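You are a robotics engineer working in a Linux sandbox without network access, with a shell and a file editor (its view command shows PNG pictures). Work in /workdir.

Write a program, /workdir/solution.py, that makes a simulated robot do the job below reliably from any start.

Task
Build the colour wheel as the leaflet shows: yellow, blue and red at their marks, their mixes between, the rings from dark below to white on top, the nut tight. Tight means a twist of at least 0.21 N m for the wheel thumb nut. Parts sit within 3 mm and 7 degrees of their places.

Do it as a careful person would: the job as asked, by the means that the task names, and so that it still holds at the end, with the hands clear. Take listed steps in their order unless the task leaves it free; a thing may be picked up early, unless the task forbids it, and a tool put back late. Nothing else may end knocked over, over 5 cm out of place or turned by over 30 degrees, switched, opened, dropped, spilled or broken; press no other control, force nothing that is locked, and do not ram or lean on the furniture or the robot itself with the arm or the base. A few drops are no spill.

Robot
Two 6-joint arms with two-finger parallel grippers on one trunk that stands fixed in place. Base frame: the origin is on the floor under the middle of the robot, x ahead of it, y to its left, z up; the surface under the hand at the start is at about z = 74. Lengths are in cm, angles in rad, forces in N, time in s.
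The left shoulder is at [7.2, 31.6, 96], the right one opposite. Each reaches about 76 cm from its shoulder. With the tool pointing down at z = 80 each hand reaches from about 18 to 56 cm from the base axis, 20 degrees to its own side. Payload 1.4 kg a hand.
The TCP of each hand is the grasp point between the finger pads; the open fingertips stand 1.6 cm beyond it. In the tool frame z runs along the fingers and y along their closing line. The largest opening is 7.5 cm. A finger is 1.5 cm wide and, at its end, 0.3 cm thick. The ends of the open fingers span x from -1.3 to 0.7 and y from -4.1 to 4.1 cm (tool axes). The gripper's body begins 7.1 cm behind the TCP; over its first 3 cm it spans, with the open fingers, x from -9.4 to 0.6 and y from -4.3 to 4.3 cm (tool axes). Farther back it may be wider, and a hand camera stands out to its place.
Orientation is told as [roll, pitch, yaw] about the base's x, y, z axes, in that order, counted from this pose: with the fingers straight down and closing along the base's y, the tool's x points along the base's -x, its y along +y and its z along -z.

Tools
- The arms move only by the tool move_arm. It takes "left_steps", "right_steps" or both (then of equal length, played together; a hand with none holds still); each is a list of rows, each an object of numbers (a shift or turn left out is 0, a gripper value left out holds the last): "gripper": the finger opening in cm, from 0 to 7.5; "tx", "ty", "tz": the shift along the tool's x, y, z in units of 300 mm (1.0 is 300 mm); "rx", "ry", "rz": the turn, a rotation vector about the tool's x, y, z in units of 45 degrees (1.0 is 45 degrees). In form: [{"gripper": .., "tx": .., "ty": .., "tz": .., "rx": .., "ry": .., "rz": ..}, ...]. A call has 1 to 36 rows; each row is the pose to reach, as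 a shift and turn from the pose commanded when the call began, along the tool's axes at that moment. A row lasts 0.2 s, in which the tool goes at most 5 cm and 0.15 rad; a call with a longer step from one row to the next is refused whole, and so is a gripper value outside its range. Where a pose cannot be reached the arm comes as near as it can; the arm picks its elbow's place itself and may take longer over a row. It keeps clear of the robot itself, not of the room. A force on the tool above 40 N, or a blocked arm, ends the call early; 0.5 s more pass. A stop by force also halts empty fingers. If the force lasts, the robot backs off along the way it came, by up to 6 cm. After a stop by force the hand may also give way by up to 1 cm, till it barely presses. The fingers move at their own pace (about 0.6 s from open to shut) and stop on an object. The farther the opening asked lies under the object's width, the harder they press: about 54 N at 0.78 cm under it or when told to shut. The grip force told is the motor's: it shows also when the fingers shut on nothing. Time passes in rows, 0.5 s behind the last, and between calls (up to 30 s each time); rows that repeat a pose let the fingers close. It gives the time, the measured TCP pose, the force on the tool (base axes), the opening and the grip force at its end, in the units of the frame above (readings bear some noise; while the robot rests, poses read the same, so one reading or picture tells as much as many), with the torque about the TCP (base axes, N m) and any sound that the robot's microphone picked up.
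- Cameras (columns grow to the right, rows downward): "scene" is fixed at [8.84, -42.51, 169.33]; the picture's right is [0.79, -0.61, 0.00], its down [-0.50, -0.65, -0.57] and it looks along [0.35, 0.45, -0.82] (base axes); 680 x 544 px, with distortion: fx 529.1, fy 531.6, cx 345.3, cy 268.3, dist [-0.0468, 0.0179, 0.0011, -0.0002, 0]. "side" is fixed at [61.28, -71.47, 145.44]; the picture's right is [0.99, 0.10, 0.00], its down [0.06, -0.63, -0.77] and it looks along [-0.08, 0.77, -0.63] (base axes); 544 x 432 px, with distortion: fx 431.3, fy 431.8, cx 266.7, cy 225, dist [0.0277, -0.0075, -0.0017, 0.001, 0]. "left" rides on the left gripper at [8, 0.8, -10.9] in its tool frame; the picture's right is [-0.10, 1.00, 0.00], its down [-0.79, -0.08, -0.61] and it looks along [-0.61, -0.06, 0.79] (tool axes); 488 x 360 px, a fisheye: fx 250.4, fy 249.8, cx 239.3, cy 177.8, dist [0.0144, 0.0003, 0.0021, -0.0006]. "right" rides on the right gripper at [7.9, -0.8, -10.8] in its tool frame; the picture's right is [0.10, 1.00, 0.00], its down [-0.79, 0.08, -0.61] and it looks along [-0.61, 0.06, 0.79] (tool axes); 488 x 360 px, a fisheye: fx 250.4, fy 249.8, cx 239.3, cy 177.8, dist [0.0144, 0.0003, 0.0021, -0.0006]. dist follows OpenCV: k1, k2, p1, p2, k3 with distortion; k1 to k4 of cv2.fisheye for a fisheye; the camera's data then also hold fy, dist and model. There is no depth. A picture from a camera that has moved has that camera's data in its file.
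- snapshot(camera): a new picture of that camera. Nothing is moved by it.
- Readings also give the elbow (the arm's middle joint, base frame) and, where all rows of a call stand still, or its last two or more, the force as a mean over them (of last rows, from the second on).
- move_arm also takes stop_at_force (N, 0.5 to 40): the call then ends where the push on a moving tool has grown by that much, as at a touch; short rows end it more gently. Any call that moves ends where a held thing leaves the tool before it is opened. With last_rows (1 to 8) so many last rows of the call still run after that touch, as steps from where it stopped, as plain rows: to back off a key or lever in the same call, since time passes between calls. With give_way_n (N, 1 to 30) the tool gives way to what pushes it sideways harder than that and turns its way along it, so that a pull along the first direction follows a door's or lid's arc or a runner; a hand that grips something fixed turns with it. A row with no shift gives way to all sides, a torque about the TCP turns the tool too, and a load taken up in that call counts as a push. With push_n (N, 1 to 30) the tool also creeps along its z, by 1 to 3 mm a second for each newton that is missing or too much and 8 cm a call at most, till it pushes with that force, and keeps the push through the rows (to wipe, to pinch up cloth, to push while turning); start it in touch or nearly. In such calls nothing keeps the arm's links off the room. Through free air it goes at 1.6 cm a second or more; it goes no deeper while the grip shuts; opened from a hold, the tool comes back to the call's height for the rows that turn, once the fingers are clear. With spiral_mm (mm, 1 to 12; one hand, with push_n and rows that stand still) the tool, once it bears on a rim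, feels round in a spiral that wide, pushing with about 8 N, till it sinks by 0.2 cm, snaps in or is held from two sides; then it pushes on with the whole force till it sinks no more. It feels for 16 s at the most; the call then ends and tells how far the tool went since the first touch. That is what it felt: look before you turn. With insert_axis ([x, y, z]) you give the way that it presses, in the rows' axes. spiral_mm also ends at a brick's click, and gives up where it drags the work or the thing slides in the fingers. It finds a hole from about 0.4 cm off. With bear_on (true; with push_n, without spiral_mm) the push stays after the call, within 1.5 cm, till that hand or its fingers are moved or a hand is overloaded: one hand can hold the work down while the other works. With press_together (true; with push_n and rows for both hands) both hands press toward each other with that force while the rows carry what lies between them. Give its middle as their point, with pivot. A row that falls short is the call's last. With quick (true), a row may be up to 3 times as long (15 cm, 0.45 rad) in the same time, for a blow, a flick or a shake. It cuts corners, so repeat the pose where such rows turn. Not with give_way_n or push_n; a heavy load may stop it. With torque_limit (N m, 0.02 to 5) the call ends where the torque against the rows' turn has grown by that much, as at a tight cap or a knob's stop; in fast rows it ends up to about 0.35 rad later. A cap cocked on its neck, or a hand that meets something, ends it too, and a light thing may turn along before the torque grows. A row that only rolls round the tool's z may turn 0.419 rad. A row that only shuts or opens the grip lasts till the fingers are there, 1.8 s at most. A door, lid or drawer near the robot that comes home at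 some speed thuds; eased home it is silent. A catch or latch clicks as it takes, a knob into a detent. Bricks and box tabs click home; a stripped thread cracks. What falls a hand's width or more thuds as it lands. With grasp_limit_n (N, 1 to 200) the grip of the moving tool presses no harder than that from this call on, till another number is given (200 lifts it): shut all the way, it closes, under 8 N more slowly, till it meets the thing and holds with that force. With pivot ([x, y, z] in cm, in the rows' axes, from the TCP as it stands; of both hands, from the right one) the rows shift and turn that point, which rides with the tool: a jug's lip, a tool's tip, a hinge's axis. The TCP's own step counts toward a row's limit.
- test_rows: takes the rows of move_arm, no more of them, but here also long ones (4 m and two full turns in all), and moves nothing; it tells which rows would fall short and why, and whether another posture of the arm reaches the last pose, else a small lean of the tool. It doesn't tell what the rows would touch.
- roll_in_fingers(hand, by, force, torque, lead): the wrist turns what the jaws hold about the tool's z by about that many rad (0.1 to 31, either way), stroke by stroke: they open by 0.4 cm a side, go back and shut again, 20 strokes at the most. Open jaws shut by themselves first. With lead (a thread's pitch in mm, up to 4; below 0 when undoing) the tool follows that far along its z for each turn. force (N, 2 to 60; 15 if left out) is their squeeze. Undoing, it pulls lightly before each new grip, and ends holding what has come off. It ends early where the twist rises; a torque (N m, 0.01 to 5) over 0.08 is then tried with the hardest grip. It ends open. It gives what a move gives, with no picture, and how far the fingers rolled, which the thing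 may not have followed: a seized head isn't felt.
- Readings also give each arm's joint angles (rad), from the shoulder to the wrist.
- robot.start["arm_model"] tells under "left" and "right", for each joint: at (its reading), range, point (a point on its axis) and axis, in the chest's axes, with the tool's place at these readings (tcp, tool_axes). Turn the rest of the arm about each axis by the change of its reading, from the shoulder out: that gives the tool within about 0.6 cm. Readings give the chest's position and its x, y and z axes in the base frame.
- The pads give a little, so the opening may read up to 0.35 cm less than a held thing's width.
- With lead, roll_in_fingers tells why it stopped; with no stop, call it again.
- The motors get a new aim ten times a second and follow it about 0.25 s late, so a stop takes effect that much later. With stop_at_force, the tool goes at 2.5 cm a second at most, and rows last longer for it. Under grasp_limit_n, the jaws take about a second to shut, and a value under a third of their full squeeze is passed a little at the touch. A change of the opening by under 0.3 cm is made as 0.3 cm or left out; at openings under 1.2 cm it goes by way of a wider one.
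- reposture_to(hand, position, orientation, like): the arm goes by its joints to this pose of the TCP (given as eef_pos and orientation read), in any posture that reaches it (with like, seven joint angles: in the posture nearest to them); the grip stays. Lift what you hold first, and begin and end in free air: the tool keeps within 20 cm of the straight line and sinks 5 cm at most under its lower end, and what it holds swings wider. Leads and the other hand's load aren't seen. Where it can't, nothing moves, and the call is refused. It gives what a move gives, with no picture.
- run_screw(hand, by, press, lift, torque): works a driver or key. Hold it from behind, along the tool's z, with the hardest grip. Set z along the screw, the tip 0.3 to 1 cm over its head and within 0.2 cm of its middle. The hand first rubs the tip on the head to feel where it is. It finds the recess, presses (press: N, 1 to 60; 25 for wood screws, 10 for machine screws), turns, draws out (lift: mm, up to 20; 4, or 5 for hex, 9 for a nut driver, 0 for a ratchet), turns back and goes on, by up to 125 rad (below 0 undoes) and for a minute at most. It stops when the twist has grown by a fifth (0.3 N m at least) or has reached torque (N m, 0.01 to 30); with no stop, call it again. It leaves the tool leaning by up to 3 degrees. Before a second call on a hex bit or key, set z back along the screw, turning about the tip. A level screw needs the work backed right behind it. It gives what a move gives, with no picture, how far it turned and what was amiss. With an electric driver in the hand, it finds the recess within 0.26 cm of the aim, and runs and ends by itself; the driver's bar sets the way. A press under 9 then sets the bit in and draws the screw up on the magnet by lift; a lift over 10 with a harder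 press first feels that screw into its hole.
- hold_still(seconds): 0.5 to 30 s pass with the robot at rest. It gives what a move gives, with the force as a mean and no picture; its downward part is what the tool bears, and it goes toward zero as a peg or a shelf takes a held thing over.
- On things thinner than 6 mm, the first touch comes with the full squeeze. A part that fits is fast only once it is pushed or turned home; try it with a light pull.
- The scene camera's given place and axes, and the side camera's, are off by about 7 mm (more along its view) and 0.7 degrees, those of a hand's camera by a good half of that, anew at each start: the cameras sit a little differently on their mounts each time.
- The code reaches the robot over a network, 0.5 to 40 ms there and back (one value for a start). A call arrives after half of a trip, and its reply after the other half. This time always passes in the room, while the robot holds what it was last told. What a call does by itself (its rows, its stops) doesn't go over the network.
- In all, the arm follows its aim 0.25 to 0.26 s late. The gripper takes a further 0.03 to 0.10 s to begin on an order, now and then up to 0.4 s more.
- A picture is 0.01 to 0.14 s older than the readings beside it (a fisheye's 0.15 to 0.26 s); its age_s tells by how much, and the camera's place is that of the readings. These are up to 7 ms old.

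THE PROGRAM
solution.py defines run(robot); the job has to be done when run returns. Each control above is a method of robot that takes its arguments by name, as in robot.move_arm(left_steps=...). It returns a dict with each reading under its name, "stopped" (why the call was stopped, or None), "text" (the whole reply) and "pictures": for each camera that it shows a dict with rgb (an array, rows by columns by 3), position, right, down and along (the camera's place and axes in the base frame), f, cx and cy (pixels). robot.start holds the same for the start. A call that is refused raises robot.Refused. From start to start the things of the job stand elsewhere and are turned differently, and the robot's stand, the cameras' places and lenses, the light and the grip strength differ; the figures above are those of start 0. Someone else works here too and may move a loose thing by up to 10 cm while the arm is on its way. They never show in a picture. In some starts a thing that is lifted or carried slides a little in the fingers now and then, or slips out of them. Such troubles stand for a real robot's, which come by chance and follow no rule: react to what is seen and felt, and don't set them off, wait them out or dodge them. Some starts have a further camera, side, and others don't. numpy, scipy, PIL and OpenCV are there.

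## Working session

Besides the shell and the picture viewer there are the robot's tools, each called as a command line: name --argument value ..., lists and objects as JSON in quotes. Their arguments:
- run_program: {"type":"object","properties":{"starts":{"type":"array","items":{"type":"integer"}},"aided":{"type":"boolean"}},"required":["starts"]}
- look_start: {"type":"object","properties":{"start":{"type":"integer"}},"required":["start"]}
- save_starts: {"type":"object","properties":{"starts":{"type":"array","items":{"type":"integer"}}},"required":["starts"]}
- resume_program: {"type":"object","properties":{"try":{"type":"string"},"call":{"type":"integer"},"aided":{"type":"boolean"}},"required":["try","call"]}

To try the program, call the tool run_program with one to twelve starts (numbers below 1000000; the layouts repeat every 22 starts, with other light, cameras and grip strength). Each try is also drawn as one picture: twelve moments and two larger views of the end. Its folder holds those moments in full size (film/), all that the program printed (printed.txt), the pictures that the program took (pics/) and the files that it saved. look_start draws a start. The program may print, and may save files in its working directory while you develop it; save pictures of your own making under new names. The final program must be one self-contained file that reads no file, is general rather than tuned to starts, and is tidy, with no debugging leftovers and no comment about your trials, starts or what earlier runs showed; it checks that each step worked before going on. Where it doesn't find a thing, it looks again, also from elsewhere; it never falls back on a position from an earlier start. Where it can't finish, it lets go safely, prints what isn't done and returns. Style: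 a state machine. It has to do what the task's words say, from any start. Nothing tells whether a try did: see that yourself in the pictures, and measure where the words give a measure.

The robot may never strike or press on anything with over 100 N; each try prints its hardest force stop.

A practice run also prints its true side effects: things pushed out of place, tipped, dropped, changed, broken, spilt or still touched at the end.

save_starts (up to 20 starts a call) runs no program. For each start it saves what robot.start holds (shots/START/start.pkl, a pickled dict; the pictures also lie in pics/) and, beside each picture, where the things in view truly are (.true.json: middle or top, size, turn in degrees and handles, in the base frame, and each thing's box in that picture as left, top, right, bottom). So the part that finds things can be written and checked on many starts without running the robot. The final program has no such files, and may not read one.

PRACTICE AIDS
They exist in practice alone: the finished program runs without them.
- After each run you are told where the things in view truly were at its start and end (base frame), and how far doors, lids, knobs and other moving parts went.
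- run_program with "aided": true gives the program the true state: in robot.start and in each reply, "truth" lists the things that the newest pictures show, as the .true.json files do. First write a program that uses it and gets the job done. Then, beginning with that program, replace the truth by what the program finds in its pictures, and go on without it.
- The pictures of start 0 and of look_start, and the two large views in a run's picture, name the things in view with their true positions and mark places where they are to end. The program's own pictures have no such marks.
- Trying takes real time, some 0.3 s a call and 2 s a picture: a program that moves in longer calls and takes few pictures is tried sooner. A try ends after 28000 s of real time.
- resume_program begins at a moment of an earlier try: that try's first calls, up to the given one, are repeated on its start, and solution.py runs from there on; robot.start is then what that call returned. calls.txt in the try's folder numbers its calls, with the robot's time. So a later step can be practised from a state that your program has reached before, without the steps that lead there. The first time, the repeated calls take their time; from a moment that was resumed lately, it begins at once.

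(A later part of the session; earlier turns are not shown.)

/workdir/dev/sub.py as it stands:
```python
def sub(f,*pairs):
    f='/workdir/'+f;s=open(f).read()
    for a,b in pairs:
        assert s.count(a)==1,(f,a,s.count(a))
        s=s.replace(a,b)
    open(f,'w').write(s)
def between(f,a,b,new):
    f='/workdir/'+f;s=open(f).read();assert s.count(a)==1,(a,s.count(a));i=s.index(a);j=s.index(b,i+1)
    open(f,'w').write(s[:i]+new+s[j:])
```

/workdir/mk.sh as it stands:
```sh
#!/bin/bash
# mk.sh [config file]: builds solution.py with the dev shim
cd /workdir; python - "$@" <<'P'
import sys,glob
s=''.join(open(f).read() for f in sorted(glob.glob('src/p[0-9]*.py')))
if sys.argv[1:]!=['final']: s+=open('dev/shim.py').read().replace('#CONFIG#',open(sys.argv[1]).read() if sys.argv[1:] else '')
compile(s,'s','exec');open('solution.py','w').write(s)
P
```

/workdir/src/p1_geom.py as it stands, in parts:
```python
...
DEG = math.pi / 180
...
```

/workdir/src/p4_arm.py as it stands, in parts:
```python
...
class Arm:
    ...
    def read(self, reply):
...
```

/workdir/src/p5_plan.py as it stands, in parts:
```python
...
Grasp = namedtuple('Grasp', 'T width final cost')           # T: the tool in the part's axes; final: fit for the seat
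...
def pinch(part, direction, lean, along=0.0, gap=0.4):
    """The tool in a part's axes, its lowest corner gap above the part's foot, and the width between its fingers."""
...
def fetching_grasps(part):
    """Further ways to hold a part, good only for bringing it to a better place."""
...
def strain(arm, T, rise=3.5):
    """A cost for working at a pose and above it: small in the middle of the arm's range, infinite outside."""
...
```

```bash
cd /workdir; cat src/p3_find.py src/p4_arm.py
```

```text
def spread(sideways, vertical, tilt, yaw):
    return np.array([sideways, sideways, vertical, tilt * DEG, tilt * DEG, yaw * DEG])


def track_wheel(view, shape, T, doubt):
    """The wheel near T; doubt is how far off that may be, in cm."""
    best = refine(view, shape, T, spread(1, 1, 3, 3) * max(doubt, 0.5), reaches=(6, 4, 3, 2, 2))
    whiteness = np.log(view.hsv[..., 2] * (1 - view.hsv[..., 1]) + 0.05) / 0.3
    for _ in range(3 if doubt > 0.5 or best.support < 0.6 else 0):
        guess = search(view, shape, whiteness, T, spread(1, 1, 3.5, 3.5) * max(doubt, 0.4) * 0.7,
                       {LIGHT: 1, BORDER: -1, FOLD: -1}, view.eye, (0.7, 0.55, 0.4, 0.3, 0.2, 0.15), 400)[0]
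        best = max(best, refine(view, shape, guess, spread(1, 1, 3, 3) * max(doubt, 0.5), T), key=lambda f: f.support)
        if best.support > 0.7:
            break
    return best


def track_part(view, part, T, doubt, starts=(np.eye(4),), rounds=(0.5, 0.4, 0.3, 0.2)):
    """The part near T, by the best of several ways of lying; doubt is the spread of T."""
    field = likeness(view.hsv, part.colour)
    if part.name in ('white', 'nut', 'sand'):
        field *= np.clip(view.hsv[..., 2], 0, 1.2) ** (3 if part.name == 'white' else 0.5) * 1.3
    guesses = [search(view, part.shape, field, T @ start, doubt, {BORDER: 1, FOLD: 1, DARK: -1}, blur=rounds)
               for start in starts]
    guesses.sort(key=lambda guess: -guess[1])
    reach = np.clip(0.25 * view.focal[0] / norm(T[:3, 3] - view.eye), 2, 5)
    fits = []
    for guess, _ in guesses[:3]:
        prior = min((T @ start for start in starts), key=lambda P: norm(offset(guess, P)[3:]))
        fits.append(refine(view, part.shape, guess, doubt, prior, (reach, reach * 0.7, 2, 2)))
    return max(fits, key=lambda fit: fit.support)


def ways_of_lying(part):
    return [np.eye(4)] if part.round else [turn(UP * k * 60 * DEG) for k in range(6)]


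class TopView:
    """A picture laid out on a level grid over the table."""
    STEP = 0.4

    def __init__(self, view, z):
        x, y = np.meshgrid(np.arange(16, 84, self.STEP), np.arange(-72, 80, self.STEP), indexing='ij')
        self.points = np.stack([x, y, np.full_like(x, z)], -1)
        uv = view.project(self.points)
        self.hsv = cv2.cvtColor(sample(view.light, uv) ** (1 / GAMMA), cv2.COLOR_RGB2HSV)
        self.clear = (sample(view.blind, uv) == 0).astype(np.float32)

    def mean(self, field, inside, size):
        """The mean of a field over a region, given as a test of x and y, laid about every grid point."""
        steps = np.arange(-round(size / self.STEP), round(size / self.STEP) + 1) * self.STEP
        kernel = inside(*np.meshgrid(steps, steps, indexing='ij')).astype(np.float32)
        return cv2.filter2D((field * self.clear).astype(np.float32), -1, kernel / kernel.sum(),
                            borderType=cv2.BORDER_CONSTANT)

    def band(self, field, inner, outer):
        return self.mean(field, lambda x, y: (np.hypot(x, y) >= inner) & (np.hypot(x, y) <= outer), outer)

    def peaks(self, score, count, floor, apart):
        score, found = score.copy(), []
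        while len(found) < count and score.max() > floor:
            found.append(self.points[np.unravel_index(score.argmax(), score.shape)])
            score[norm(self.points - found[-1], axis=2) < apart] = floor
        return found


def white_of(view, wheel):
    """The colour of the wheel's face in this picture, if enough of it shows."""
    uv = view.project(apply(wheel, np.c_[np.r_[circle(4.5, 24), circle(11.9, 36)], np.zeros(60)]))
    colours = sample(view.rgb, uv)[sample(view.blind, uv) == 0].astype(float)
    if len(colours) < 16:
        return None
    return np.median(colours[colours.min(1) >= np.median(colours.min(1))], 0)


def find_wheel(view, shape, fitted):
    """The wheel anywhere on the table: a white disc, turned so that its three marks and its blocks match."""
    top = TopView(view, DISC_Z)
    white = top.hsv[..., 2] * (1 - top.hsv[..., 1])
    score = (top.band(white, 2.5, 6) + top.band(white, 11, 12.8)) / 2 - top.band(white, 13.5, 17)
    patches = [(name, 12.2, 0) for name in ('yellow', 'blue', 'red')]
    patches += [(part.name, 9.5, part.height) for part in fitted if not part.round]
    for name, _, _ in patches[3:]:
        score += np.minimum(top.band(likeness(top.hsv, COLOURS[name]), 5.5, 11), 0.05) * 2
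    fields = {name: likeness(view.hsv, COLOURS[name]) for name, _, _ in patches}
    best, yaws = Fit(None, 0.0, 0), np.arange(0, 360, 2) * DEG
    for centre in top.peaks(score, 8, 0.0, 8):
        match = 0
        for name, radius, height in patches:
            angles = yaws[:, None] + (np.linspace(-6, 6, 5) - 30 * HUES.index(name)) * DEG
            spots = centre + np.stack([radius * np.cos(angles), radius * np.sin(angles), height + 0 * angles], -1)
            match = match + sample(fields[name], view.project(spots)).mean(1)
        guess = upright(centre, yaws[np.argmax(match)])
        fit = refine(view, shape, guess, spread(1, 1, 0.8, 5), reaches=(4, 3, 3, 2, 2))
        if fit.support < 0.5 and match.max() > 0.3 * len(patches):
            for reach in (14, 8):
                fit = refine(view, shape, fit.T, spread(2, 1, 1.5, 8), guess, (reach, reach, reach / 2, 3, 2, 2))
        best = max(best, fit, key=lambda fit: fit.support)
        if best.support > 0.5:
            break
    return best


def find_board(view, wheel):
    """The grey board under the wheel: the pose of the middle of its top."""
    top = TopView(view, BOARD_Z)
    grey = likeness(top.hsv, COLOURS['board']) - 0.5

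    def inside(x, y, margin=0.0):
        return (abs(x) < BOARD_HALF[0] + margin) & (abs(y) < BOARD_HALF[1] + margin)

    score = (top.mean(grey, lambda x, y: inside(x, y) & ~inside(x, y, -3), 44)
             - top.mean(grey, lambda x, y: inside(x, y, 3) & ~inside(x, y), 47))
    score -= 0.03 * norm(top.points - wheel[:3, 3], axis=2)
    shape = Shape([loop(oblong(0, *BOARD_HALF), 0, 1.5, BORDER, colour='board')])
    fit = refine(view, shape, shift(top.peaks(score, 1, -9, 1)[0]), spread(1, 0.3, 0.3, 2), reaches=(5, 4, 3, 2))
    return level(fit.T, BOARD_Z)


def floor_under(points, board, wheel, margin=0.0):
    on_board = (abs(apply(inv(board), points)[:, :2]) < BOARD_HALF + margin).all(1)
    on_wheel = norm(points[:, :2] - wheel[:2, 3], axis=1) < DISC_RADIUS + margin
    return np.where(on_wheel, DISC_Z, np.where(on_board, BOARD_Z, TABLE_Z))


def face_colour(view, part, T):
    """Hue, saturation and value of the part's upper face."""
    lift = part.height / 2 * np.sign(apply(inv(T), view.eye)[2])
    spots = np.c_[part.corners[:, :2] * 0.72, np.full(len(part.corners), lift)]
    rgb = np.median(sample(view.light, view.project(apply(T, spots))), 0) ** (1 / GAMMA)
    return cv2.cvtColor(rgb[None, None].astype(np.float32), cv2.COLOR_RGB2HSV)[0, 0]


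def candidates(view, top, part, board, wheel):
    """Fits of the part at the places where its colour stands out, each with a score."""
    like = likeness(top.hsv, part.colour)
    if part.name == 'white':
        like *= np.clip(top.hsv[..., 2], 0, 1.2) ** 3
    score = top.band(like, 0.7, part.width * 0.4) - 0.8 * top.band(like, part.width * 0.8, part.width * 0.8 + 1)
    if part.round:
        shade = np.log(top.hsv[..., 2] + 0.05)
        score += 0.7 * np.clip(top.band(shade, 0.8, 1.3) - top.band(shade, 0, 0.45), 0, 0.6) * top.band(like, 0.7, 1.5)
    found = []
    for spot in top.peaks(score, 3, max(0.2, 0.55 * score.max()), 3.5):
        z = floor_under(spot + np.c_[circle(2, 8), np.zeros(8)], board, wheel).mean() + part.height / 2
        place = view.eye + (spot - view.eye) * (z + part.height / 2 - view.eye[2]) / (spot[2] - view.eye[2])
        fit = track_part(view, part, shift([place[0], place[1], z]), spread(0.8, 0.5, 10, 22), ways_of_lying(part))
        found.append((fit.support * likeness(face_colour(view, part, fit.T), part.colour), fit.T))
    return found


def find_parts(view, parts, board, wheel):
    """Poses by name of those of the parts that the picture shows; no two get the same thing."""
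    top = TopView(view, BOARD_Z + 1.3)
    things, scores = [], {}
    for row, part in enumerate(parts):
        for score, T in candidates(view, top, part, board, wheel):
            column = next((i for i, p in enumerate(things) if norm(p - T[:3, 3]) < 3.0), len(things))
            things += [T[:3, 3]] * (column == len(things))
            if score > scores.get((row, column), (0.3,))[0]:
                scores[row, column] = score, T
    table = np.zeros((len(parts), len(things)))
    for key, (score, _) in scores.items():
        table[key] = score
    return {parts[row].name: scores[row, column][1] for row, column in zip(*linear_sum_assignment(-table))
            if (row, column) in scores}


# ---------------------------------------------------------------------------- the arms

STIFFNESS = np.array([80, 80, 80, 40, 10, 10])                  # N m/rad
FRICTION = np.array([7, 27, 18, 20, 17, 14]) / 1000             # how far a moving joint trails its aim
BACKLASH = np.array([0.2, 0.11, 0.05, 0.16, 0.2, 0.22]) * DEG
SMALLEST_STEP = np.array([2, 3, 4, 5, 6, 8]) / 1000
AIM_MIN = np.maximum(Q_MIN + 0.005, [-9, -9, 0.3, -9, -9, -9])     # the elbow is never asked to be quite straight
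# What the readings miss: joint offsets, sag under weight, the stand's pose, the tool's pose.
ERROR_MEAN = np.r_[np.array([0, 0.5, 0, -1, 0, 0, 0, 0.02, -0.03, 0.24, -0.1, 0]) * DEG,
                   0.2, 0, -0.1, 0, -0.5 * DEG, 0, 0, 0, -0.1, 0, 0, 0]
ERROR_SPREAD = np.r_[np.array([1.5, 1.5, 1.5, 3, 3, 3, 0.01, 0.04, 0.04, 0.25, 0.2, 0.01]) * DEG,
                     spread(1, 0.3, 0.3, 0.5), spread(0.06, 0.08, 0.3, 0.3)]


class Interrupted(Exception):
    """A move ended early, or can't be made."""


def true_joints(q, errors):
    fore = q[1] + q[2] - math.pi / 2
    wrist = fore + q[3] - math.pi / 2
    on_wrist = -1.3 * math.sin(wrist) * math.sin(q[4])
    on_elbow = on_wrist + 5.5 * math.cos(fore - 0.2)
    weight = [0, on_elbow + 8 * math.sin(q[1]), on_elbow, on_wrist, -math.cos(wrist) * math.cos(q[4]), 0]
    return q + errors[:6] + errors[6:12] * weight


def eased(count):
    t = np.arange(1, count + 1) / count
    return t * t * (3 - 2 * t)


class Arm:
    """One arm. Its joints are soft and stick, so each aim leads the wanted angle by the joint's friction."""

    def __init__(self, robot, hand):
        self.robot, self.hand = robot, hand
        self.mount, self.white = nominal_mount(hand), None
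        self.lead = np.array([FRICTION, FRICTION]) + BACKLASH
        self.rest = pose(tool_axes(SIDE[hand] * 50 * DEG, 8 * DEG), [23, SIDE[hand] * 51, 100])
        self.aim, self.astray, self.calibrated = None, True, False
        self.set_errors(ERROR_MEAN)
        self.read(robot.start)

    def set_errors(self, errors):
        self.errors = errors
        self.stand, self.wrist = nudge(np.eye(4), errors[12:18]), nudge(np.eye(4), errors[18:])

    def read(self, reply):
        self.reply, self.opening = reply, reply[self.hand + '_opening']
        motors = np.delete(reply[self.hand + '_joint angles'], 2)
        if self.hand == 'left':
            motors = motors * [-1, 1, 1, 1, -1, -1] + [0, 0, 0, 0, math.pi, 0]
        if self.aim is None:
            self.aim = motors
        self.q = motors - BACKLASH * np.clip((self.aim - motors) / FRICTION, -1, 1)

    def pose_at(self, q):
        return self.stand @ forward(self.hand, true_joints(q, self.errors)) @ self.wrist

    @property
    def T(self):
        return self.pose_at(self.q)

    @property
    def shoulder(self):
        return apply(self.stand, SHOULDER[self.hand])

    @property
    def twist(self):
        """The torque on the tool about the vertical."""
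        return self.reply[self.hand + '_torque'][2]

    def distance(self, place):
        return norm((place - self.shoulder)[:2])

    def solve(self, T):
        """Joints for a pose, and the room that is left to the arm's limits, roughly in cm."""
        wanted, slack = inverse(self.hand, inv(self.stand) @ T @ inv(self.wrist))
        q = 2 * wanted - true_joints(wanted, self.errors)
        q += wanted - true_joints(q, self.errors)
        return q, min(slack - 0.25, 15 * (np.minimum(q - Q_MIN, Q_MAX - q).min() - 0.04))

    def resync(self):
        """After a stop or a row that fell short the commanded pose is unknown; this sets it to where the arm stands."""
        T = forward(self.hand, self.q)
        angles = Rotation.from_matrix(T[:3, :3] @ TOOL_DOWN).as_euler('xyz')
        try:
            reply = self.robot.reposture_to(hand=self.hand, position=T[:3, 3].tolist(), orientation=angles.tolist())
        except self.robot.Refused:
            return
        self.aim, self.astray = None if reply['stopped'] else self.q, bool(reply['stopped'])
        self.read(reply)

    def command(self, aims, opening=None, **options):
        """Sends the aims as rows, with further rows between any that lie too far apart."""
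        rows, last = [], self.aim
        for aim in aims:
            step = offset(forward(self.hand, aim), forward(self.hand, last))
            count = math.ceil(max(norm(step[:3]) / 4.6, norm(step[3:]) / 0.14, 1e-9))
            rows += [last + (aim - last) * (k + 1) / count for k in range(count)]
            last = aim
        for first in range(0, len(rows), 36):
            origin, steps = inv(forward(self.hand, self.aim)), []
            for aim in rows[first:first + 36]:
                T = origin @ forward(self.hand, aim)
                values = np.r_[T[:3, 3] / 30, rotvec(T[:3, :3]) / (45 * DEG)].tolist()
                steps.append(dict(zip(('tx', 'ty', 'tz', 'rx', 'ry', 'rz'), values)))
                if opening is not None:
                    steps[-1]['gripper'] = float(np.clip(opening, 0, 7.5))
            reply = self.robot.move_arm(**{self.hand + '_steps': steps}, **options)
            self.aim = None if reply['stopped'] else aim
            self.astray |= bool(reply['stopped']) or 'out of reach' in reply['text']
            self.read(reply)
            if reply['stopped']:
                raise Interrupted(reply['stopped'])

    def follow(self, path, opening=None, force=(0, 0, 0), twist=(0, 0, 0), rest=3, **options):
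        """Takes the joints along a path, the tool pushing with a force (N) and a twist (N m) in base axes."""
        path = np.array([self.q] + list(path))
        push, aims = np.clip(self.aim - self.q, -self.lead[1], self.lead[0]), []
        senses = np.sign(np.diff(path, axis=0).round(6)) * (np.ptp(path, axis=0) > SMALLEST_STEP)
        for last, q, sense in zip(path, path[1:], senses):
            load = jacobian(self.hand, q).T @ np.r_[np.divide(force, 100), twist] / STIFFNESS
            wanted = np.where(sense == 0, push, np.where(sense > 0, self.lead[0], -self.lead[1]))
            reversal = np.linspace(push, wanted, 1 + math.ceil(abs(wanted - push).max() / 0.035 - 0.3))[1:]
            aims += list(last + reversal + load) + [q + wanted + load]
            push = wanted
        self.command(np.clip(aims + aims[-1:] * rest, AIM_MIN, Q_MAX - 0.005), opening, **options)

    def travel(self, path, opening=None):
        """Follows a path through free air, and learns each joint's friction from how far it trails at the end."""
        if self.astray:
            self.resync()
        self.follow(path, opening)
        self.astray |= (abs(self.aim - self.q) > FRICTION + 0.035).any()
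        run = path[-1] - path[max(-5, -len(path))]
        trail = (self.aim - self.q) * np.sign(run)
        for lead, driven in zip(self.lead, (run > 0.025, run < -0.025)):
            lead += 0.25 * np.clip(trail - lead, -0.4 * FRICTION, 0.4 * FRICTION) * driven

    def leg(self, a, b):
        """An eased path from one set of joint angles to another."""
        step = offset(self.pose_at(b), self.pose_at(a))
        count = math.ceil(1.5 * max(norm(step[:3]) / 3.8, norm(step[3:]) / 0.125, abs(b - a).max() / 0.125) + 2)
        return [a + (b - a) * share for share in eased(count)]

    def slide(self, goal, pace=0.8, start=None, **options):
        """Straight to a pose, at about pace cm a row."""
        start = self.T if start is None else start
        step = offset(goal, start)
        count = math.ceil(max(norm(step[:3]) / pace, norm(step[3:]) / 0.06) + 2)
        self.follow([self.solve(nudge(start, step * share))[0] for share in eased(count)], **options)

    def swing(self, centre, hold, angle, **options):
        """Turns the tool about the z axis of a pose; hold is the tool in that pose's axes."""
        shares = eased(math.ceil(abs(angle) / (5.5 * DEG)) + 2)
        self.follow([self.solve(centre @ turn(UP * angle * share) @ hold)[0] for share in shares], **options)

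    def senses(self, goal):
        """The way in which each joint turns as the tool comes down to a pose."""
        return np.where(self.solve(goal)[0] >= self.solve(raised(goal, 2))[0], 1, -1)

    def settle(self, goal, senses, rise=2.0):
        """Comes down to a pose from above, each joint from a given side, so that its friction and play repeat."""
        end, top = self.solve(goal)[0], self.solve(raised(goal, rise))[0]
        down = np.maximum((end - top) * senses, 0) * senses
        swing = np.maximum(0.022 - abs(down), 0) * senses
        early = np.r_[eased(3), np.ones(4)]
        path = [end - down * (1 - share) - swing * (1 - part) for share, part in zip(eased(7), early)]
        self.follow(self.leg(self.q, end - down) + [end - down - swing] + path)

    def grip(self, opening, squeeze=200):
        self.command([self.aim] * (4 if squeeze == 200 else 8), opening, grasp_limit_n=squeeze)

    def look(self, masked=True):
        view = View(self.robot.snapshot(camera=self.hand)['pictures'][self.hand])
        if self.white is not None:
            view.balance(self.white)
        view.T = self.mount
        if masked:
            view.cover(PALM, 3)
            for side in (1, -1):
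                for points in (FINGER_TIP, FINGER_ROOT):
                    view.cover(finger_points(points, side, self.opening), 2)
        view.T = self.T @ self.mount
        return view

    def find_fingers(self):
        """Learns where the hand camera really sits, from the outline of the open fingers."""
        view = self.look(masked=False)
        view.T = self.mount
        fit = refine(view, finger_shape(self.opening), np.eye(4), spread(0.3, 0.3, 1.5, 1.5), reaches=(16, 10, 6, 3, 2))
        if fit.support > 0.75:
            self.mount = inv(fit.T) @ self.mount
        return fit.support > 0.75

    def calibrate(self, sightings):
        """Fits the arm's errors to pairs of joint angles and the pose in which the tool truly was."""
        def misfit(errors):
            self.set_errors(errors)
            misses = [offset(self.pose_at(q), T) / spread(0.12, 0.12, 0.25, 0.25) for q, T in sightings]
            return np.r_[np.ravel(misses), (errors - ERROR_MEAN) / ERROR_SPREAD]

        self.set_errors(least_squares(misfit, self.errors, x_scale=ERROR_SPREAD, loss='soft_l1', f_scale=2,
                                      max_nfev=8).x)
```

```bash
cd /workdir; cat dev/shim.py dev/show.py dev/t15.py dev/t32.py; ls dev runs shots
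```

```text
# ======== development shim ========
import pickle, time, traceback, os
np.set_printoptions(precision=2, suppress=True, linewidth=200)
_LOG = open('log.txt', 'w'); _REC = []; _N = dict(calls=0, pics=0, t=0.0); _U = np.array([1, 1, 1, DEG, DEG, DEG]); _CMD = []; _STATES = {}
def log(*a, force=False):
    if force or not DEV.get('quiet') or 'REPLY' in str(a[0]) or 'Trace' in str(a[0]): print(*a, file=_LOG, flush=True)
class _Robot:
    def __init__(s, r): s.r = r; s.start = r.start; s.Refused = r.Refused
    def __getattr__(s, name):
        f = getattr(s.r, name)
        def g(**k):
            try: rep = f(**k)
            except s.Refused as e:
                log('  REFUSED', name, e); raise
            _N['calls'] += 1
            if name == 'snapshot':
                _N['pics'] += 1; p = dict(rep['pictures'][k['camera']]); _N['last'] = len(_PICS); _PICS.append((_N['calls'], k['camera'], p))
            else:
                _N['t'] = rep.get('t', _N['t'])
                extra = [l for l in rep['text'].split('\n') if l.strip() and not any(l.startswith(p) for p in ('t:', 'left_', 'right_', 'chest', 'left joints allow', 'right joints allow', 'stops so far', 'stopped in'))]
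                if name == 'reposture_to': log('  RESYNC', k['hand'])
                if rep['stopped'] or extra: log('  REPLY', name, rep['stopped'], extra)
            return rep
        return g
_PICS = []
def _wrapfit(name):
    f = globals()[name]
    def g(view, what, T, *a, **k):
        fit = f(view, what, T, *a, **k)
        nm = what.name if name == 'track_part' else 'wheel'
        _REC.append(dict(i=len(_REC), pic=_N['last'], cam=view.T.copy(), name=nm, prior=T, T=fit.T, sup=fit.support, blind=np.packbits(view.blind > 0),
                         fitted=[p.name for p in _JOB.parts if p.fitted], args=a, kw=k, white=getattr(_JOB.arm, 'white', None)))
        log(f'   #{len(_REC)-1} {nm} {fit.support:.2f}/{fit.count}', offset(fit.T, T) / _U)
        return fit
    globals()[name] = g
_wrapfit('track_part'); _wrapfit('track_wheel')
_fp = find_parts
def find_parts(*a):
    global track_part
    keep = track_part; track_part = _tp
    try: r = _fp(*a)
    finally: track_part = keep
    log('   found', {k: T[:2, 3].round().tolist() for k, T in r.items()})
    return r
_tp = track_part.__closure__[[c.cell_contents for c in track_part.__closure__].index(next(c.cell_contents for c in track_part.__closure__ if callable(c.cell_contents)))].cell_contents
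_follow = Arm.follow
def follow(s, path, *a, **k):
    q0, aim0, lead0 = s.q, s.aim, s.lead.copy()
    try: _follow(s, path, *a, **k)
    finally:
        _CMD.append(dict(hand=s.hand, q0=q0, aim0=aim0, path=np.array(path), aim=s.aim, q=s.q, lead=lead0, force=k.get('force'), call=_N['calls'], reply={k: v for k, v in s.reply.items() if k not in ('pictures', 'text')}))
        log(f"  c{_N['calls']} {s.hand[0]} n{len(path)} at", s.T[:3, 3], 'miss', offset(s.T, s.pose_at(path[-1])) / _U, *(['F', np.array(k['force'])] if k.get('force') is not None else []), f'op{s.opening:.2f} tw{s.twist:.2f}')
Arm.follow = follow
_grip = Arm.grip
def grip(s, *a, **k):
    _grip(s, *a, **k); log(f"  c{_N['calls']} grip", a, f'op{s.opening:.2f}', s.reply[s.hand + '_finger_force'])
Arm.grip = grip
_ss = Job.sight_seat
def sight_seat(s, seat):
    r = _ss(s, seat)
    if r is not None: log('   MISS', offset(inv(r) @ s.arm.T @ inv(s.hold), np.eye(4)) / _U)
    return r
Job.sight_seat = sight_seat
_ho = Job.height_over
def height_over(s, seat):
    r = _ho(s, seat)
    if _N.get('ho') != _N['calls']: log('   OVER', offset(inv(seat) @ s.arm.T @ inv(s.hold), np.eye(4)) / _U)
    _N['ho'] = _N['calls']; return r
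Job.height_over = height_over
def _save():
    for c, cam, p in _PICS:
        if not isinstance(p['rgb'], bytes): p['rgb'] = cv2.imencode('.png', np.asarray(p['rgb']), [cv2.IMWRITE_PNG_COMPRESSION, 1])[1].tobytes()
    pickle.dump(dict(rec=_REC, pics=_PICS, cmd=_CMD, states=_STATES), open('rec.pkl', 'wb'))
def _freeze(job):
    d = {k: v for k, v in job.__dict__.items() if k not in ('robot', 'arms', 'parts', 'bare_wheel', 'arm', 'part', 'plan')}
    d['_arms'] = [{k: v for k, v in a.__dict__.items() if k not in ('robot', 'reply')} for a in job.arms]
    d['_parts'] = [{k: v for k, v in p.__dict__.items() if k not in ('body', 'shape', 'seat', 'corners', 'colour', 'width', 'height')} for p in job.parts]
    d['_arm'] = job.arm and job.arm.hand; d['_part'] = job.part and job.part.name
    d['_plan'] = job.plan and (job.plan.cost, job.plan.arm.hand, tuple(job.plan.grasp)) + tuple(job.plan[3:])
    return pickle.dumps(d)
def _thaw(job, blob):
    d = pickle.loads(blob); arms = {a.hand: a for a in job.arms}
    for a, x in zip(job.arms, d.pop('_arms')): a.__dict__.update(x); a.astray = x.get('astray', False); a.calibrated = x.get('calibrated', True)
    saved = {x['name']: x for x in d.pop('_parts')}; job.parts = [p for p in job.parts if p.name in saved]
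    for p in job.parts: p.__dict__.update(saved[p.name])
    job.arm = arms.get(d.pop('_arm')); job.part = {p.name: p for p in job.parts}.get(d.pop('_part')); pl = d.pop('_plan')
    job.plan = pl and Plan(pl[0], arms[pl[1]], (Grasp(*pl[2]) if len(pl[2]) == 4 else Grasp(pl[2][0], 4, True, 0)), pl[3], pl[4] if isinstance(pl[4], bool) else pl[4] is None); job.lost = False; job.__dict__.update(d)
def _wrapstate(name):
    f = getattr(Job, name)
    def g(s):
        _STATES.setdefault(_N['calls'], (name, _freeze(s)))
        extra = ''
        if name == 'pick': extra = f'{s.plan.arm.hand} cost{s.plan.cost:.1f} lean{math.acos(-s.plan.grasp.T[2,2])/DEG:.0f} final{s.plan.grasp.final} op{s.plan.opening:.1f} direct{s.plan.direct} at{s.part.T[:3,3]} tilt{tilt_of(s.part.T)/DEG:.0f}'
        log(f"S {name} {s.part and s.part.name} c{_N['calls']} t{_N['t']:.0f} a{s.attempts}", extra, force=True)
        _N['states'] = _N.get('states', 0) + 1
        if _N['states'] > DEV.get('max_states', 900) or (name == 'inspect' and s.part.name == DEV.get('until')): raise KeyboardInterrupt
        return f(s)
    g.__name__ = name; g.__wrapped__ = f
    setattr(Job, name, g)
DEV = {}
#CONFIG#
for _n in 'begin locate_wheel survey calibrate draw_wheel choose inspect decide pick carry set_down regrasp fit_block fit_ring fit_nut take_nut run_nut tighten check review return_wheel recover withdraw'.split():
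    if hasattr(Job, _n): _wrapstate(_n)
def run(robot):
    global _JOB
    _JOB = job = Job(_Robot(robot)); state = job.begin
    if 'resume' in DEV:
        run_, call = DEV['resume']; name, blob = pickle.load(open(f'/workdir/runs/{run_}/rec.pkl', 'rb'))['states'][call]
        _thaw(job, blob); _N['calls'] = DEV.get('call', call); state = getattr(job, DEV.get('state', name))
    if 'call' in DEV:
        for a in job.arms: a.aim, a.astray = None, True; a.read(robot.start)
    if 'setup' in DEV: DEV['setup'](job)
    try: job.run(state)
    except KeyboardInterrupt: log('CUT')
    except Exception: log(traceback.format_exc()); print(traceback.format_exc()[-600:])
    finally: log('END', _N); _save()
# show.py run cols scale idx...   (idx: fit record numbers, or pN for a plain picture by call number)
exec(open('/workdir/dev/base.py').read())
D=pickle.load(open(f'/workdir/runs/{sys.argv[1]}/rec.pkl','rb'));ims=[];sc=float(sys.argv[3]);WS=wheel_shape()
def pic(i):
    p=dict(D['pics'][i][2]);p['rgb']=cv2.imdecode(np.frombuffer(p['rgb'],np.uint8),1);return View(p)
for a in sys.argv[4:]:
    if a[0]=='p':
        i=min(range(len(D['pics'])),key=lambda i:abs(D['pics'][i][0]-int(a[1:])));ims.append(label(cv2.resize(pic(i).rgb,None,fx=sc,fy=sc,interpolation=cv2.INTER_CUBIC),a));continue
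    z=a[0]=='z';r=D['rec'][int(a.lstrip('z'))];v=pic(r['pic']);v.T=r['cam'];v.blind=np.unpackbits(r['blind'])[:v.blind.size].reshape(v.blind.shape).astype(np.float32)
    sh=sum((Part(n).body.moved(Part(n).seat) for n in r['fitted']),WS) if r['name']=='wheel' else Part(r['name']).shape
    im=draw(v,[(sh,r['T'])],sc*(2.5 if z else 1),dim=False)
    if z: im=crop(im,v.project(r['T'][:3,3]),sc*2.5,int(180*sc))
    ims.append(label(im,f"#{a} {r['name']} {r['sup']:.2f}"))
mont(ims,int(sys.argv[2]))
exec(open('/workdir/dev/base.py').read())
L=pickle.load(open('/workdir/dev/lay.pkl','rb'))
class R: start=pickle.load(open('/workdir/shots/0/start.pkl','rb'))
arms=[Arm(R,h) for h in SIDE]
for n in range(int(sys.argv[1]),20,2):
    W,B,D=L[n];B=upright([W[0,3]+1.5,W[1,3],BOARD_Z],0);P=[Part(k) for k in LEAFLET_ORDER];W=W.copy();W[0,3]=45;out=[];t=time.time()
    for p in P:
        p.T=D[p.name]
        if p.name=='nut': p.T[2,3]=75.9
    for p in P:
        rel=Relief(B,W,[o for o in P if o is not p]);fin=seat_options(arms,rel,W,p)
        pl=make_plan(arms,rel,p,fin,[]);d=min(norm((p.T[:3,3]-s)[:2]) for s in SHOULDER.values())
        if pl is None: out.append(f'[{p.name}!{d:.0f},t{tilt_of(p.T)/DEG:.0f},{len(fin)}]')
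        elif tilt_of(p.T@pl.grasp.T)>42*DEG or pl.cost>12 or p.name=='nut':
            G=p.T@pl.grasp.T;out.append(f"{p.name[:3]}:{pl.arm.hand[0]}L{tilt_of(G)/DEG:.0f}a{heading(np.cross(pl.grasp.T[:3,1],UP))/DEG:.0f}m{pl.arm.solve(G)[1]:.1f}c{pl.cost:.0f}{'' if pl.direct else '>'}")
        elif not pl.direct: out.append('>')
        p.fitted=True
    print(n,f'y{W[1,3]:.0f} {time.time()-t:.0f}s',*out,flush=True)
exec(open('/workdir/dev/base.py').read())
L=pickle.load(open('/workdir/dev/lay.pkl','rb'))
class R: start=pickle.load(open('/workdir/shots/0/start.pkl','rb'))
arms=[Arm(R,h) for h in SIDE]
for n,name in ((3,'violet'),(3,'vermilion'),(6,'orange'),(14,'orange')):
    W,B,D=L[n];B=upright([W[0,3]+1.5,W[1,3],BOARD_Z],0);P=[Part(k) for k in LEAFLET_ORDER];W=W.copy();W[0,3]=45
    for p in P: p.T=D[p.name];p.fitted=LEAFLET_ORDER.index(p.name)<LEAFLET_ORDER.index(name)
    p=P[LEAFLET_ORDER.index(name)];rel=Relief(B,W,[o for o in P if o is not p]);arm=min(arms,key=lambda a:a.distance(p.T[:3,3]))
    az=heading(p.T[:3,3]-arm.shoulder)
    print(n,name,p.T[:3,3],'z axis',p.T[:3,2],'az',az/DEG,'x rel az',wrap(heading(p.T[:3,0])-az)/DEG,'d',arm.distance(p.T[:3,3]),[(o.name,(o.T-p.T)[:2,3]) for o in P if not o.fitted and 0<norm((o.T-p.T)[:2,3])<14],'board',B[:2,3])
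    res=[]
    for deg in range(20,90,5):
        for d in range(0,360,10):
            for along in (0,-.5,-1,-1.5):
              for gap in (.4,.8,1.1):
                G,w=pinch(p,d*DEG,deg*DEG,along,gap);T=p.T@G;room=min(arm.solve(T)[1],arm.solve(raised(T,3.5))[1])
                if room>-.5: res.append((room,deg,d,along,gap,w,tilt_of(T)/DEG,rel.headroom(T,HAND_BULK,True),rel.headroom(T,finger_skin(min(7.5,w+1.3)))))
    res=np.array(res);print(len(res))
    ok=res[(res[:,7]>.2)&(res[:,8]>0.05)];print('room lean dir along gap w worldlean bulk finger');print(ok[np.argsort(-ok[:,0])[:5]])
    ok=res[(res[:,0]>0)];print(ok[np.argsort(-np.minimum(ok[:,7],ok[:,8]))[:4]])
dev:
D.pkl
base.py
c1.py
c2.py
c3.py
c4.py
c5.py
c6.py
c7.py
c8.py
cal.pkl
cal2.pkl
cal3.pkl
cam0.py
col0.pkl
col0.py
col1.py
e1.py
e2.py
e3.py
e4.py
e5.py
fing.pkl
fing.py
kin0.py
lay.pkl
lib0.py
mont.py
o1
o2
shim.py
show.py
sub.py
t1.py
t10.py
t11.py
t12.py
t13.py
t14.py
t14b.py
t15.py
t16.py
t17.py
t18.py
t19.py
t2.py
t20.py
t21.py
t22.py
t23.py
t24.py
t25.py
t3.py
t30.py
t31.py
t32.py
t4.py
t5.py
t6.py
t7.py
trk0.py

runs:
002_start0
003_start0
004_start0
005_start1
005_start4
005_start9
006_start0
006_start1
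006_start2
006_start3
006_start4
006_start5
007_start1
008_start1
009_start1
010_start1
010_start6
011_start1
012_start1
013_start1
014_start1
015_start1
016_start1
017_start1
018_start1
019_start1
020_start1

shots:
0
1
10
11
12
13
14
15
16
17
18
19
2
3
4
5
6
7
8
9
```

```bash
cd /workdir; python - <<'P'
exec(open('/workdir/dev/sub.py').read())
between('src/p5_plan.py','def fetching_grasps(part):','def strain(','''def fetching_grasps(part):
    """Further ways to hold a part, good only for bringing it to a better place; across corners as a last resort."""
    found = []
    for degrees in range(0, 86, 5):
        shallow = degrees >= 30 and not part.round
        for direction in np.arange(0, 360, 15):
            skew = 0 if part.round else abs((direction + 45) % 90 - 45)
            for along in ((0, -0.5, -1) if shallow else (0,)) if skew <= 15 or degrees >= 55 else ():
                for gap in (0.4, 0.8, 1.1) if degrees >= 55 else (0.4, 0.8):
                    cost = 1 + min(degrees, 50) / 40 + (skew / 12) ** 1.5 + 2 * along ** 2 + 2 * gap - 0.8
                    found.append(Grasp(*pinch(part, direction * DEG, degrees * DEG, along, gap), False, cost))
    return found


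''')
P
cat dev/sub.py; cat dev/base.py | head -30; grep -n "def strain" -B3 -A3 src/p5_plan.py; (python dev/t15.py 0 & python dev/t15.py 1; wait)
```

```text
def sub(f,*pairs):
    f='/workdir/'+f;s=open(f).read()
    for a,b in pairs:
        assert s.count(a)==1,(f,a,s.count(a))
        s=s.replace(a,b)
    open(f,'w').write(s)
def between(f,a,b,new):
    f='/workdir/'+f;s=open(f).read();assert s.count(a)==1,(a,s.count(a));i=s.index(a);j=s.index(b,i+1)
    open(f,'w').write(s[:i]+new+s[j:])
import glob
for f in sorted(glob.glob('/workdir/src/p[0-9]*.py')): exec(compile(open(f).read(),f,'exec'))
import pickle,json,time,sys
from PIL import Image
np.set_printoptions(precision=2,suppress=True,linewidth=170)
def readT(r,h): return pose(Rotation.from_euler('xyz',r[h+'_orientation']).as_matrix()@TOOL_DOWN,r[h+'_eef_pos'])
def loadlog(run): return pickle.load(open(f'/workdir/runs/{run}/log.pkl','rb'))
def truth(n): return {t['name'].split()[0]:t for t in json.load(open(f'/workdir/shots/{n}/pics/000_scene.true.json'))['things']}
def draw(v,items,sc=2,box=None,dim=True):
    im=cv2.resize(v.rgb,None,fx=sc,fy=sc,interpolation=cv2.INTER_CUBIC)
    if dim: im[cv2.resize(v.blind,None,fx=sc,fy=sc)>0]//=2
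    for sh,T in items:
        e=sh.seen(apply(inv(T),v.eye))
        for u,k in zip(v.project(apply(T,e['point'])),e['kind']):
            cv2.circle(im,tuple(((u+.5)*sc-.5).round().astype(int).tolist()),1,[(0,255,0),(255,0,255),(0,255,255),(255,0,0),(0,0,255)][k],-1)
    return im
def mont(ims,cols,out='/workdir/v/a.png'):
    h=max(i.shape[0] for i in ims);w=max(i.shape[1] for i in ims);W=np.zeros((h*((len(ims)+cols-1)//cols),w*cols,3),np.uint8)
    for k,i in enumerate(ims): W[h*(k//cols):h*(k//cols)+i.shape[0],w*(k%cols):w*(k%cols)+i.shape[1]]=i
    Image.fromarray(W).save(out)
def crop(im,uv,sc,half=110):
    p=cv2.copyMakeBorder(im,600,600,600,600,cv2.BORDER_CONSTANT);x,y=(np.clip(uv*sc,-300,np.array(im.shape[1::-1])+300)+600).astype(int);return p[y-half:y+half,x-half:x+half].copy()
def label(im,t): cv2.putText(im,t,(2,13),0,.45,(255,255,255),3);cv2.putText(im,t,(2,13),0,.45,(0,0,0),1);return im
145-    return found
146-
147-
148:def strain(arm, T, rise=3.5):
149-    """A cost for working at a pose and above it: small in the middle of the arm's range, infinite outside."""
150-    q, room = arm.solve(T)
151-    if room > 0:
1 y1 4s > > > gre:rL48a90m1.3c4 > > > nut:rL25a0m11.9c1
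0 y16 4s > > > ver:lL53a-165m0.5c14> mag:rL50a0m0.7c12> nut:rL20a15m6.8c3>
3 y6 4s > > vio:lL52a-120m1.9c15> > ver:lL52a30m2.4c15> > nut:rL25a15m11.4c3
2 y-2 4s ora:rL50a-15m1.0c15> vio:lL45a180m2.2c9> > > > > mag:rL45a105m1.7c11> nut:rL20a0m9.3c1
4 y6 4s > > > > > > nut:rL25a15m11.0c3
5 y6 5s > > > vio:lL48a75m1.5c12> > > ver:lL45a180m1.3c9> mag:rL45a180m1.1c10> nut:rL25a15m11.7c3
7 y1 4s > ora:rL50a-105m1.9c12> vio:lL50a90m1.0c11 > > > nut:rL25a0m11.9c1
6 y6 4s > ora:rL49a-150m0.7c17> vio:lL51a90m1.5c11> > > ver:lL50a15m1.7c12> > nut:rL25a15m10.6c3
8 y6 2s ora:rL45a180m1.9c10> vio:lL51a-75m1.7c13> > nut:rL25a15m11.4c3
9 y11 4s > > > > ver:lL50a0m1.1c11> mag:rL45a0m1.8c9> nut:rL15a15m6.1c3>
10 y1 5s > > ora:rL45a-15m2.1c11> > > > ver:lL55a15m1.1c14> > nut:rL25a0m11.8c1
11 y6 4s > > > vio:lL45a0m1.5c10> > mag:rL45a90m2.1c9> nut:rL25a15m11.3c3
13 y16 3s > vio:lL45a-15m1.4c10> ver:lL55a-90m1.3c13> > nut:rL15a15m4.7c3>
12 y16 5s > > vio:lL45a15m1.4c10> > > ver:lL55a75m0.7c15> mag:rL44a180m2.8c7> nut:rL15a15m4.7c3>
15 y-4 3s > ora:rL45a0m3.9c9> > ver:lL45a0m2.1c9> nut:rL20a0m9.6c1
14 y-4 4s > ora:rL45a0m2.3c38> vio:lL45a180m1.5c9> > > > nut:rL25a0m3.9c1
17 y11 4s > > vio:lL52a-90m1.0c12> ver:lL50a-15m2.1c11> mag:rL45a15m1.2c12> nut:rL15a15m6.2c3>
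16 y-4 4s > > vio:lL45a-90m2.0c9> > > ver:lL45a-90m1.7c6 > nut:rL20a0m8.6c1
19 y-4 3s > > > > > nut:rL20a0m11.4c1
18 y6 3s > > vio:lL50a180m1.3c11> > > nut:rL25a0m10.5c3
```

```bash
cd /workdir; ./mk.sh
```

```text
(no output)
```

run_program --starts '[0,3,4,21]'

```text
start 0: the program ran to its end; ended at 2082 s after 818 calls; force stops 0; side effects: none; picture: runs/021_start0/film.png
truly, at the start (base frame, cm): wheel base middle [54.0, 16.0, 80.8], turned -90.0 degrees; yellow colour block middle [54.2, 51.3, 76.1], turned 60.0 degrees; lime colour block middle [45.1, -10.4, 76.1], turned -123.0 degrees; green colour block middle [44.3, 36.1, 76.1], turned -56.0 degrees; teal colour block middle [34.7, -8.3, 74.9], turned -139.0 degrees; blue colour block middle [35.8, 33.6, 74.9], turned 66.0 degrees; indigo colour block middle [46.8, -31.4, 74.9], turned 123.0 degrees; violet colour block middle [62.5, 34.2, 76.1], turned -42.0 degrees; magenta colour block middle [70.1, -5.7, 76.1], turned -76.0 degrees; red colour block middle [49.7, -1.9, 76.1], turned 168.0 degrees; vermilion colour block middle [72.4, 49.9, 75.8], turned 81.0 degrees; orange colour block middle [66.8, -25.0, 76.1], turned 55.0 degrees; amber colour block middle [37.5, 56.7, 75.5], turned -34.0 degrees; black tone ring middle [62.0, -4.0, 76.0], turned -90.0 degrees; umber tone ring middle [53.0, 36.0, 76.0], turned -90.0 degrees; ochre tone ring middle [54.1, -18.8, 76.0], turned -171.0 degrees
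truly, at the end (base frame, cm): wheel base middle [52.1, 16.1, 80.8], turned -80.0 degrees; yellow colour block middle [60.7, 17.7, 77.9], turned -80.0 degrees; lime colour block middle [59.7, 13.4, 77.9], turned -110.0 degrees; green colour block middle [57.5, 9.6, 77.9], turned -140.0 degrees; teal colour block middle [53.5, 8.1, 77.9], turned -170.0 degrees; blue colour block middle [49.0, 7.9, 77.9], turned 160.0 degrees; indigo colour block middle [45.8, 10.9, 77.9], turned 130.0 degrees; violet colour block middle [43.7, 14.6, 77.9], turned 100.0 degrees; magenta colour block middle [44.4, 18.9, 77.9], turned 71.0 degrees; red colour block middle [46.3, 22.9, 77.9], turned 40.0 degrees; vermilion colour block middle [50.6, 24.2, 77.9], turned 11.0 degrees; orange colour block middle [54.9, 24.1, 77.9], turned -19.0 degrees; amber colour block middle [58.2, 21.4, 77.9], turned -50.0 degrees; black tone ring middle [52.1, 16.1, 77.8], turned -57.0 degrees; umber tone ring middle [52.1, 16.1, 79.4], turned -114.0 degrees; ochre tone ring middle [52.1, 16.1, 81.0], turned -139.0 degrees

start 3: the program ran to its end; ended at 666 s after 257 calls; force stops 0; side effects: none; picture: runs/021_start3/film.png
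truly, at the start (base frame, cm): wheel base middle [54.0, 6.0, 80.8], turned -90.0 degrees; yellow colour block middle [53.5, 34.6, 76.1], turned -130.0 degrees; lime colour block middle [43.9, -32.0, 76.1], turned -93.0 degrees; green colour block middle [42.5, 25.6, 76.1], turned -134.0 degrees; teal colour block middle [52.9, -14.0, 76.1], turned -99.0 degrees; blue colour block middle [53.6, 44.3, 76.1], turned -62.0 degrees; indigo colour block middle [41.1, -39.9, 75.4], turned -34.0 degrees; violet colour block middle [72.9, 39.0, 75.7], turned 41.0 degrees; magenta colour block middle [60.9, -38.1, 75.7], turned 179.0 degrees; red colour block middle [35.0, -18.7, 74.9], turned 117.0 degrees; vermilion colour block middle [72.5, 21.9, 75.8], turned -127.0 degrees; orange colour block middle [70.3, -28.1, 76.1], turned -176.0 degrees; amber colour block middle [45.0, 47.5, 76.1], turned -125.0 degrees; black tone ring middle [62.0, -14.0, 76.0], turned -90.0 degrees; umber tone ring middle [53.0, 26.0, 76.0], turned -90.0 degrees; ochre tone ring middle [54.7, -30.2, 76.0], turned -74.0 degrees
truly, at the end (base frame, cm): wheel base middle [44.8, 6.3, 80.8], turned -73.0 degrees; yellow colour block middle [53.4, 4.4, 77.9], turned -103.0 degrees; lime colour block middle [43.7, -32.1, 76.1], turned -93.0 degrees; green colour block middle [42.2, 25.5, 76.1], turned -134.0 degrees; teal colour block middle [52.6, -14.1, 76.1], turned -99.0 degrees; blue colour block middle [38.8, -0.2, 77.9], turned 137.0 degrees; indigo colour block middle [41.0, -40.0, 75.4], turned -31.0 degrees; violet colour block middle [76.2, 39.1, 74.9], turned 44.0 degrees; magenta colour block middle [60.8, -38.2, 75.7], turned -180.0 degrees; red colour block middle [42.2,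 14.8, 77.9], turned 18.0 degrees; vermilion colour block middle [72.4, 21.9, 75.8], turned -127.0 degrees; orange colour block middle [50.6, 12.6, 77.9], turned -43.0 degrees; amber colour block middle [44.6, 47.4, 76.1], turned -124.0 degrees; black tone ring middle [61.7, -14.1, 76.0], turned -90.0 degrees; umber tone ring middle [52.6, 25.9, 76.0], turned -90.0 degrees; ochre tone ring middle [54.4, -30.3, 76.0], turned -74.0 degrees
Not done: these parts are not fitted: violet, green, indigo, teal, lime, amber, vermilion, magenta, black, umber, ochre, sand, white, nut
Not done: the wheel is not back in its place.

start 4: the program ran to its end; ended at 2261 s after 860 calls; force stops 0; side effects: none; picture: runs/021_start4/film.png
truly, at the start (base frame, cm): wheel base middle [54.4, 5.6, 80.8], turned -90.0 degrees; yellow colour block middle [54.1, 34.2, 76.1], turned -130.0 degrees; lime colour block middle [39.9, -36.4, 76.1], turned 135.0 degrees; green colour block middle [37.5, 28.5, 75.5], turned -118.0 degrees; teal colour block middle [53.3, -14.4, 76.1], turned -99.0 degrees; blue colour block middle [53.1, 47.3, 76.1], turned 24.0 degrees; indigo colour block middle [35.3, -27.4, 74.9], turned 66.0 degrees; violet colour block middle [62.8, 25.7, 76.1], turned -68.0 degrees; magenta colour block middle [69.7, -35.2, 76.1], turned -21.0 degrees; red colour block middle [41.2, -13.9, 76.1], turned -81.0 degrees; vermilion colour block middle [66.6, 36.6, 76.1], turned 77.0 degrees; orange colour block middle [64.5, -26.8, 76.1], turned -136.0 degrees; amber colour block middle [34.6, 42.6, 74.9], turned -109.0 degrees; black tone ring middle [62.1, -13.4, 76.0], turned 23.0 degrees; umber tone ring middle [53.5, 25.6, 76.0], turned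 -90.0 degrees; ochre tone ring middle [52.5, -36.4, 76.0], turned 42.0 degrees
truly, at the end (base frame, cm): wheel base middle [52.6, 6.1, 80.8], turned -64.0 degrees; yellow colour block middle [61.4, 5.5, 77.9], turned -94.0 degrees; lime colour block middle [59.3, 1.6, 77.9], turned -124.0 degrees; green colour block middle [56.3, -1.5, 77.9], turned -154.0 degrees; teal colour block middle [52.0, -2.1, 77.9], turned 177.0 degrees; blue colour block middle [47.6, -1.3, 77.9], turned 147.0 degrees; indigo colour block middle [45.2, 2.5, 77.9], turned 117.0 degrees; violet colour block middle [44.1, 6.6, 77.9], turned 86.0 degrees; magenta colour block middle [45.8, 10.6, 77.9], turned 56.0 degrees; red colour block middle [48.7, 14.0, 77.9], turned 25.0 degrees; vermilion colour block middle [53.1, 14.2, 77.9], turned -3.0 degrees; orange colour block middle [57.3, 13.1, 77.9], turned -32.0 degrees; amber colour block middle [59.8, 9.7, 77.9], turned -63.0 degrees; black tone ring middle [52.5, 6.1, 77.8], turned 55.0 degrees; umber tone ring middle [52.6, 6.0, 79.4], turned -116.0 degrees; ochre tone ring middle [52.5, 6.1, 81.0], turned 84.0 degrees

start 21: the program ran to its end; ended at 2130 s after 822 calls; force stops 0; side effects: none; picture: runs/021_start21/film.png
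truly, at the start (base frame, cm): wheel base middle [54.0, 1.0, 80.8], turned -90.0 degrees; yellow colour block middle [43.8, 41.8, 76.1], turned -150.0 degrees; lime colour block middle [38.6, -34.8, 75.8], turned -44.0 degrees; green colour block middle [36.9, 22.1, 74.9], turned 21.0 degrees; teal colour block middle [43.7, -17.4, 76.1], turned -8.0 degrees; blue colour block middle [53.0, 43.8, 76.1], turned -175.0 degrees; indigo colour block middle [50.7, -44.7, 74.9], turned -169.0 degrees; violet colour block middle [68.2, 20.3, 76.1], turned -110.0 degrees; magenta colour block middle [66.3, -41.9, 76.1], turned -32.0 degrees; red colour block middle [34.9, -17.7, 74.9], turned 16.0 degrees; vermilion colour block middle [65.9, 47.5, 74.9], turned 63.0 degrees; orange colour block middle [67.6, -29.1, 76.1], turned 176.0 degrees; amber colour block middle [35.6, 35.3, 74.9], turned -173.0 degrees; black tone ring middle [59.9, -17.5, 76.0], turned 167.0 degrees; umber tone ring middle [53.0, 21.0, 76.0], turned -90.0 degrees; ochre tone ring middle [53.0, -37.0, 76.0], turned -90.0 degrees
truly, at the end (base frame, cm): wheel base middle [44.3, 1.5, 80.8], turned -74.0 degrees; yellow colour block middle [52.9, -0.7, 77.9], turned -105.0 degrees; lime colour block middle [50.2, -4.2, 77.9], turned -135.0 degrees; green colour block middle [46.6, -6.7, 77.9], turned -165.0 degrees; teal colour block middle [42.3, -6.4, 77.9], turned 166.0 degrees; blue colour block middle [38.2, -4.9, 77.9], turned 136.0 degrees; indigo colour block middle [36.5, -0.8, 77.9], turned 106.0 degrees; violet colour block middle [36.1, 3.6, 77.9], turned 76.0 degrees; magenta colour block middle [38.5, 7.2, 77.9], turned 46.0 degrees; red colour block middle [41.9, 10.0, 77.9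], turned 16.0 degrees; vermilion colour block middle [46.3, 9.4, 77.9], turned -14.0 degrees; orange colour block middle [50.2, 7.6, 77.9], turned -44.0 degrees; amber colour block middle [52.1, 3.7, 77.9], turned -73.0 degrees; black tone ring middle [44.3, 1.4, 77.8], turned -156.0 degrees; umber tone ring middle [44.3, 1.5, 79.4], turned -105.0 degrees; ochre tone ring middle [44.3, 1.4, 81.0], turned -33.0 degrees
Not done: these parts are not fitted: nut
Not done: the wheel is not back in its place.
```

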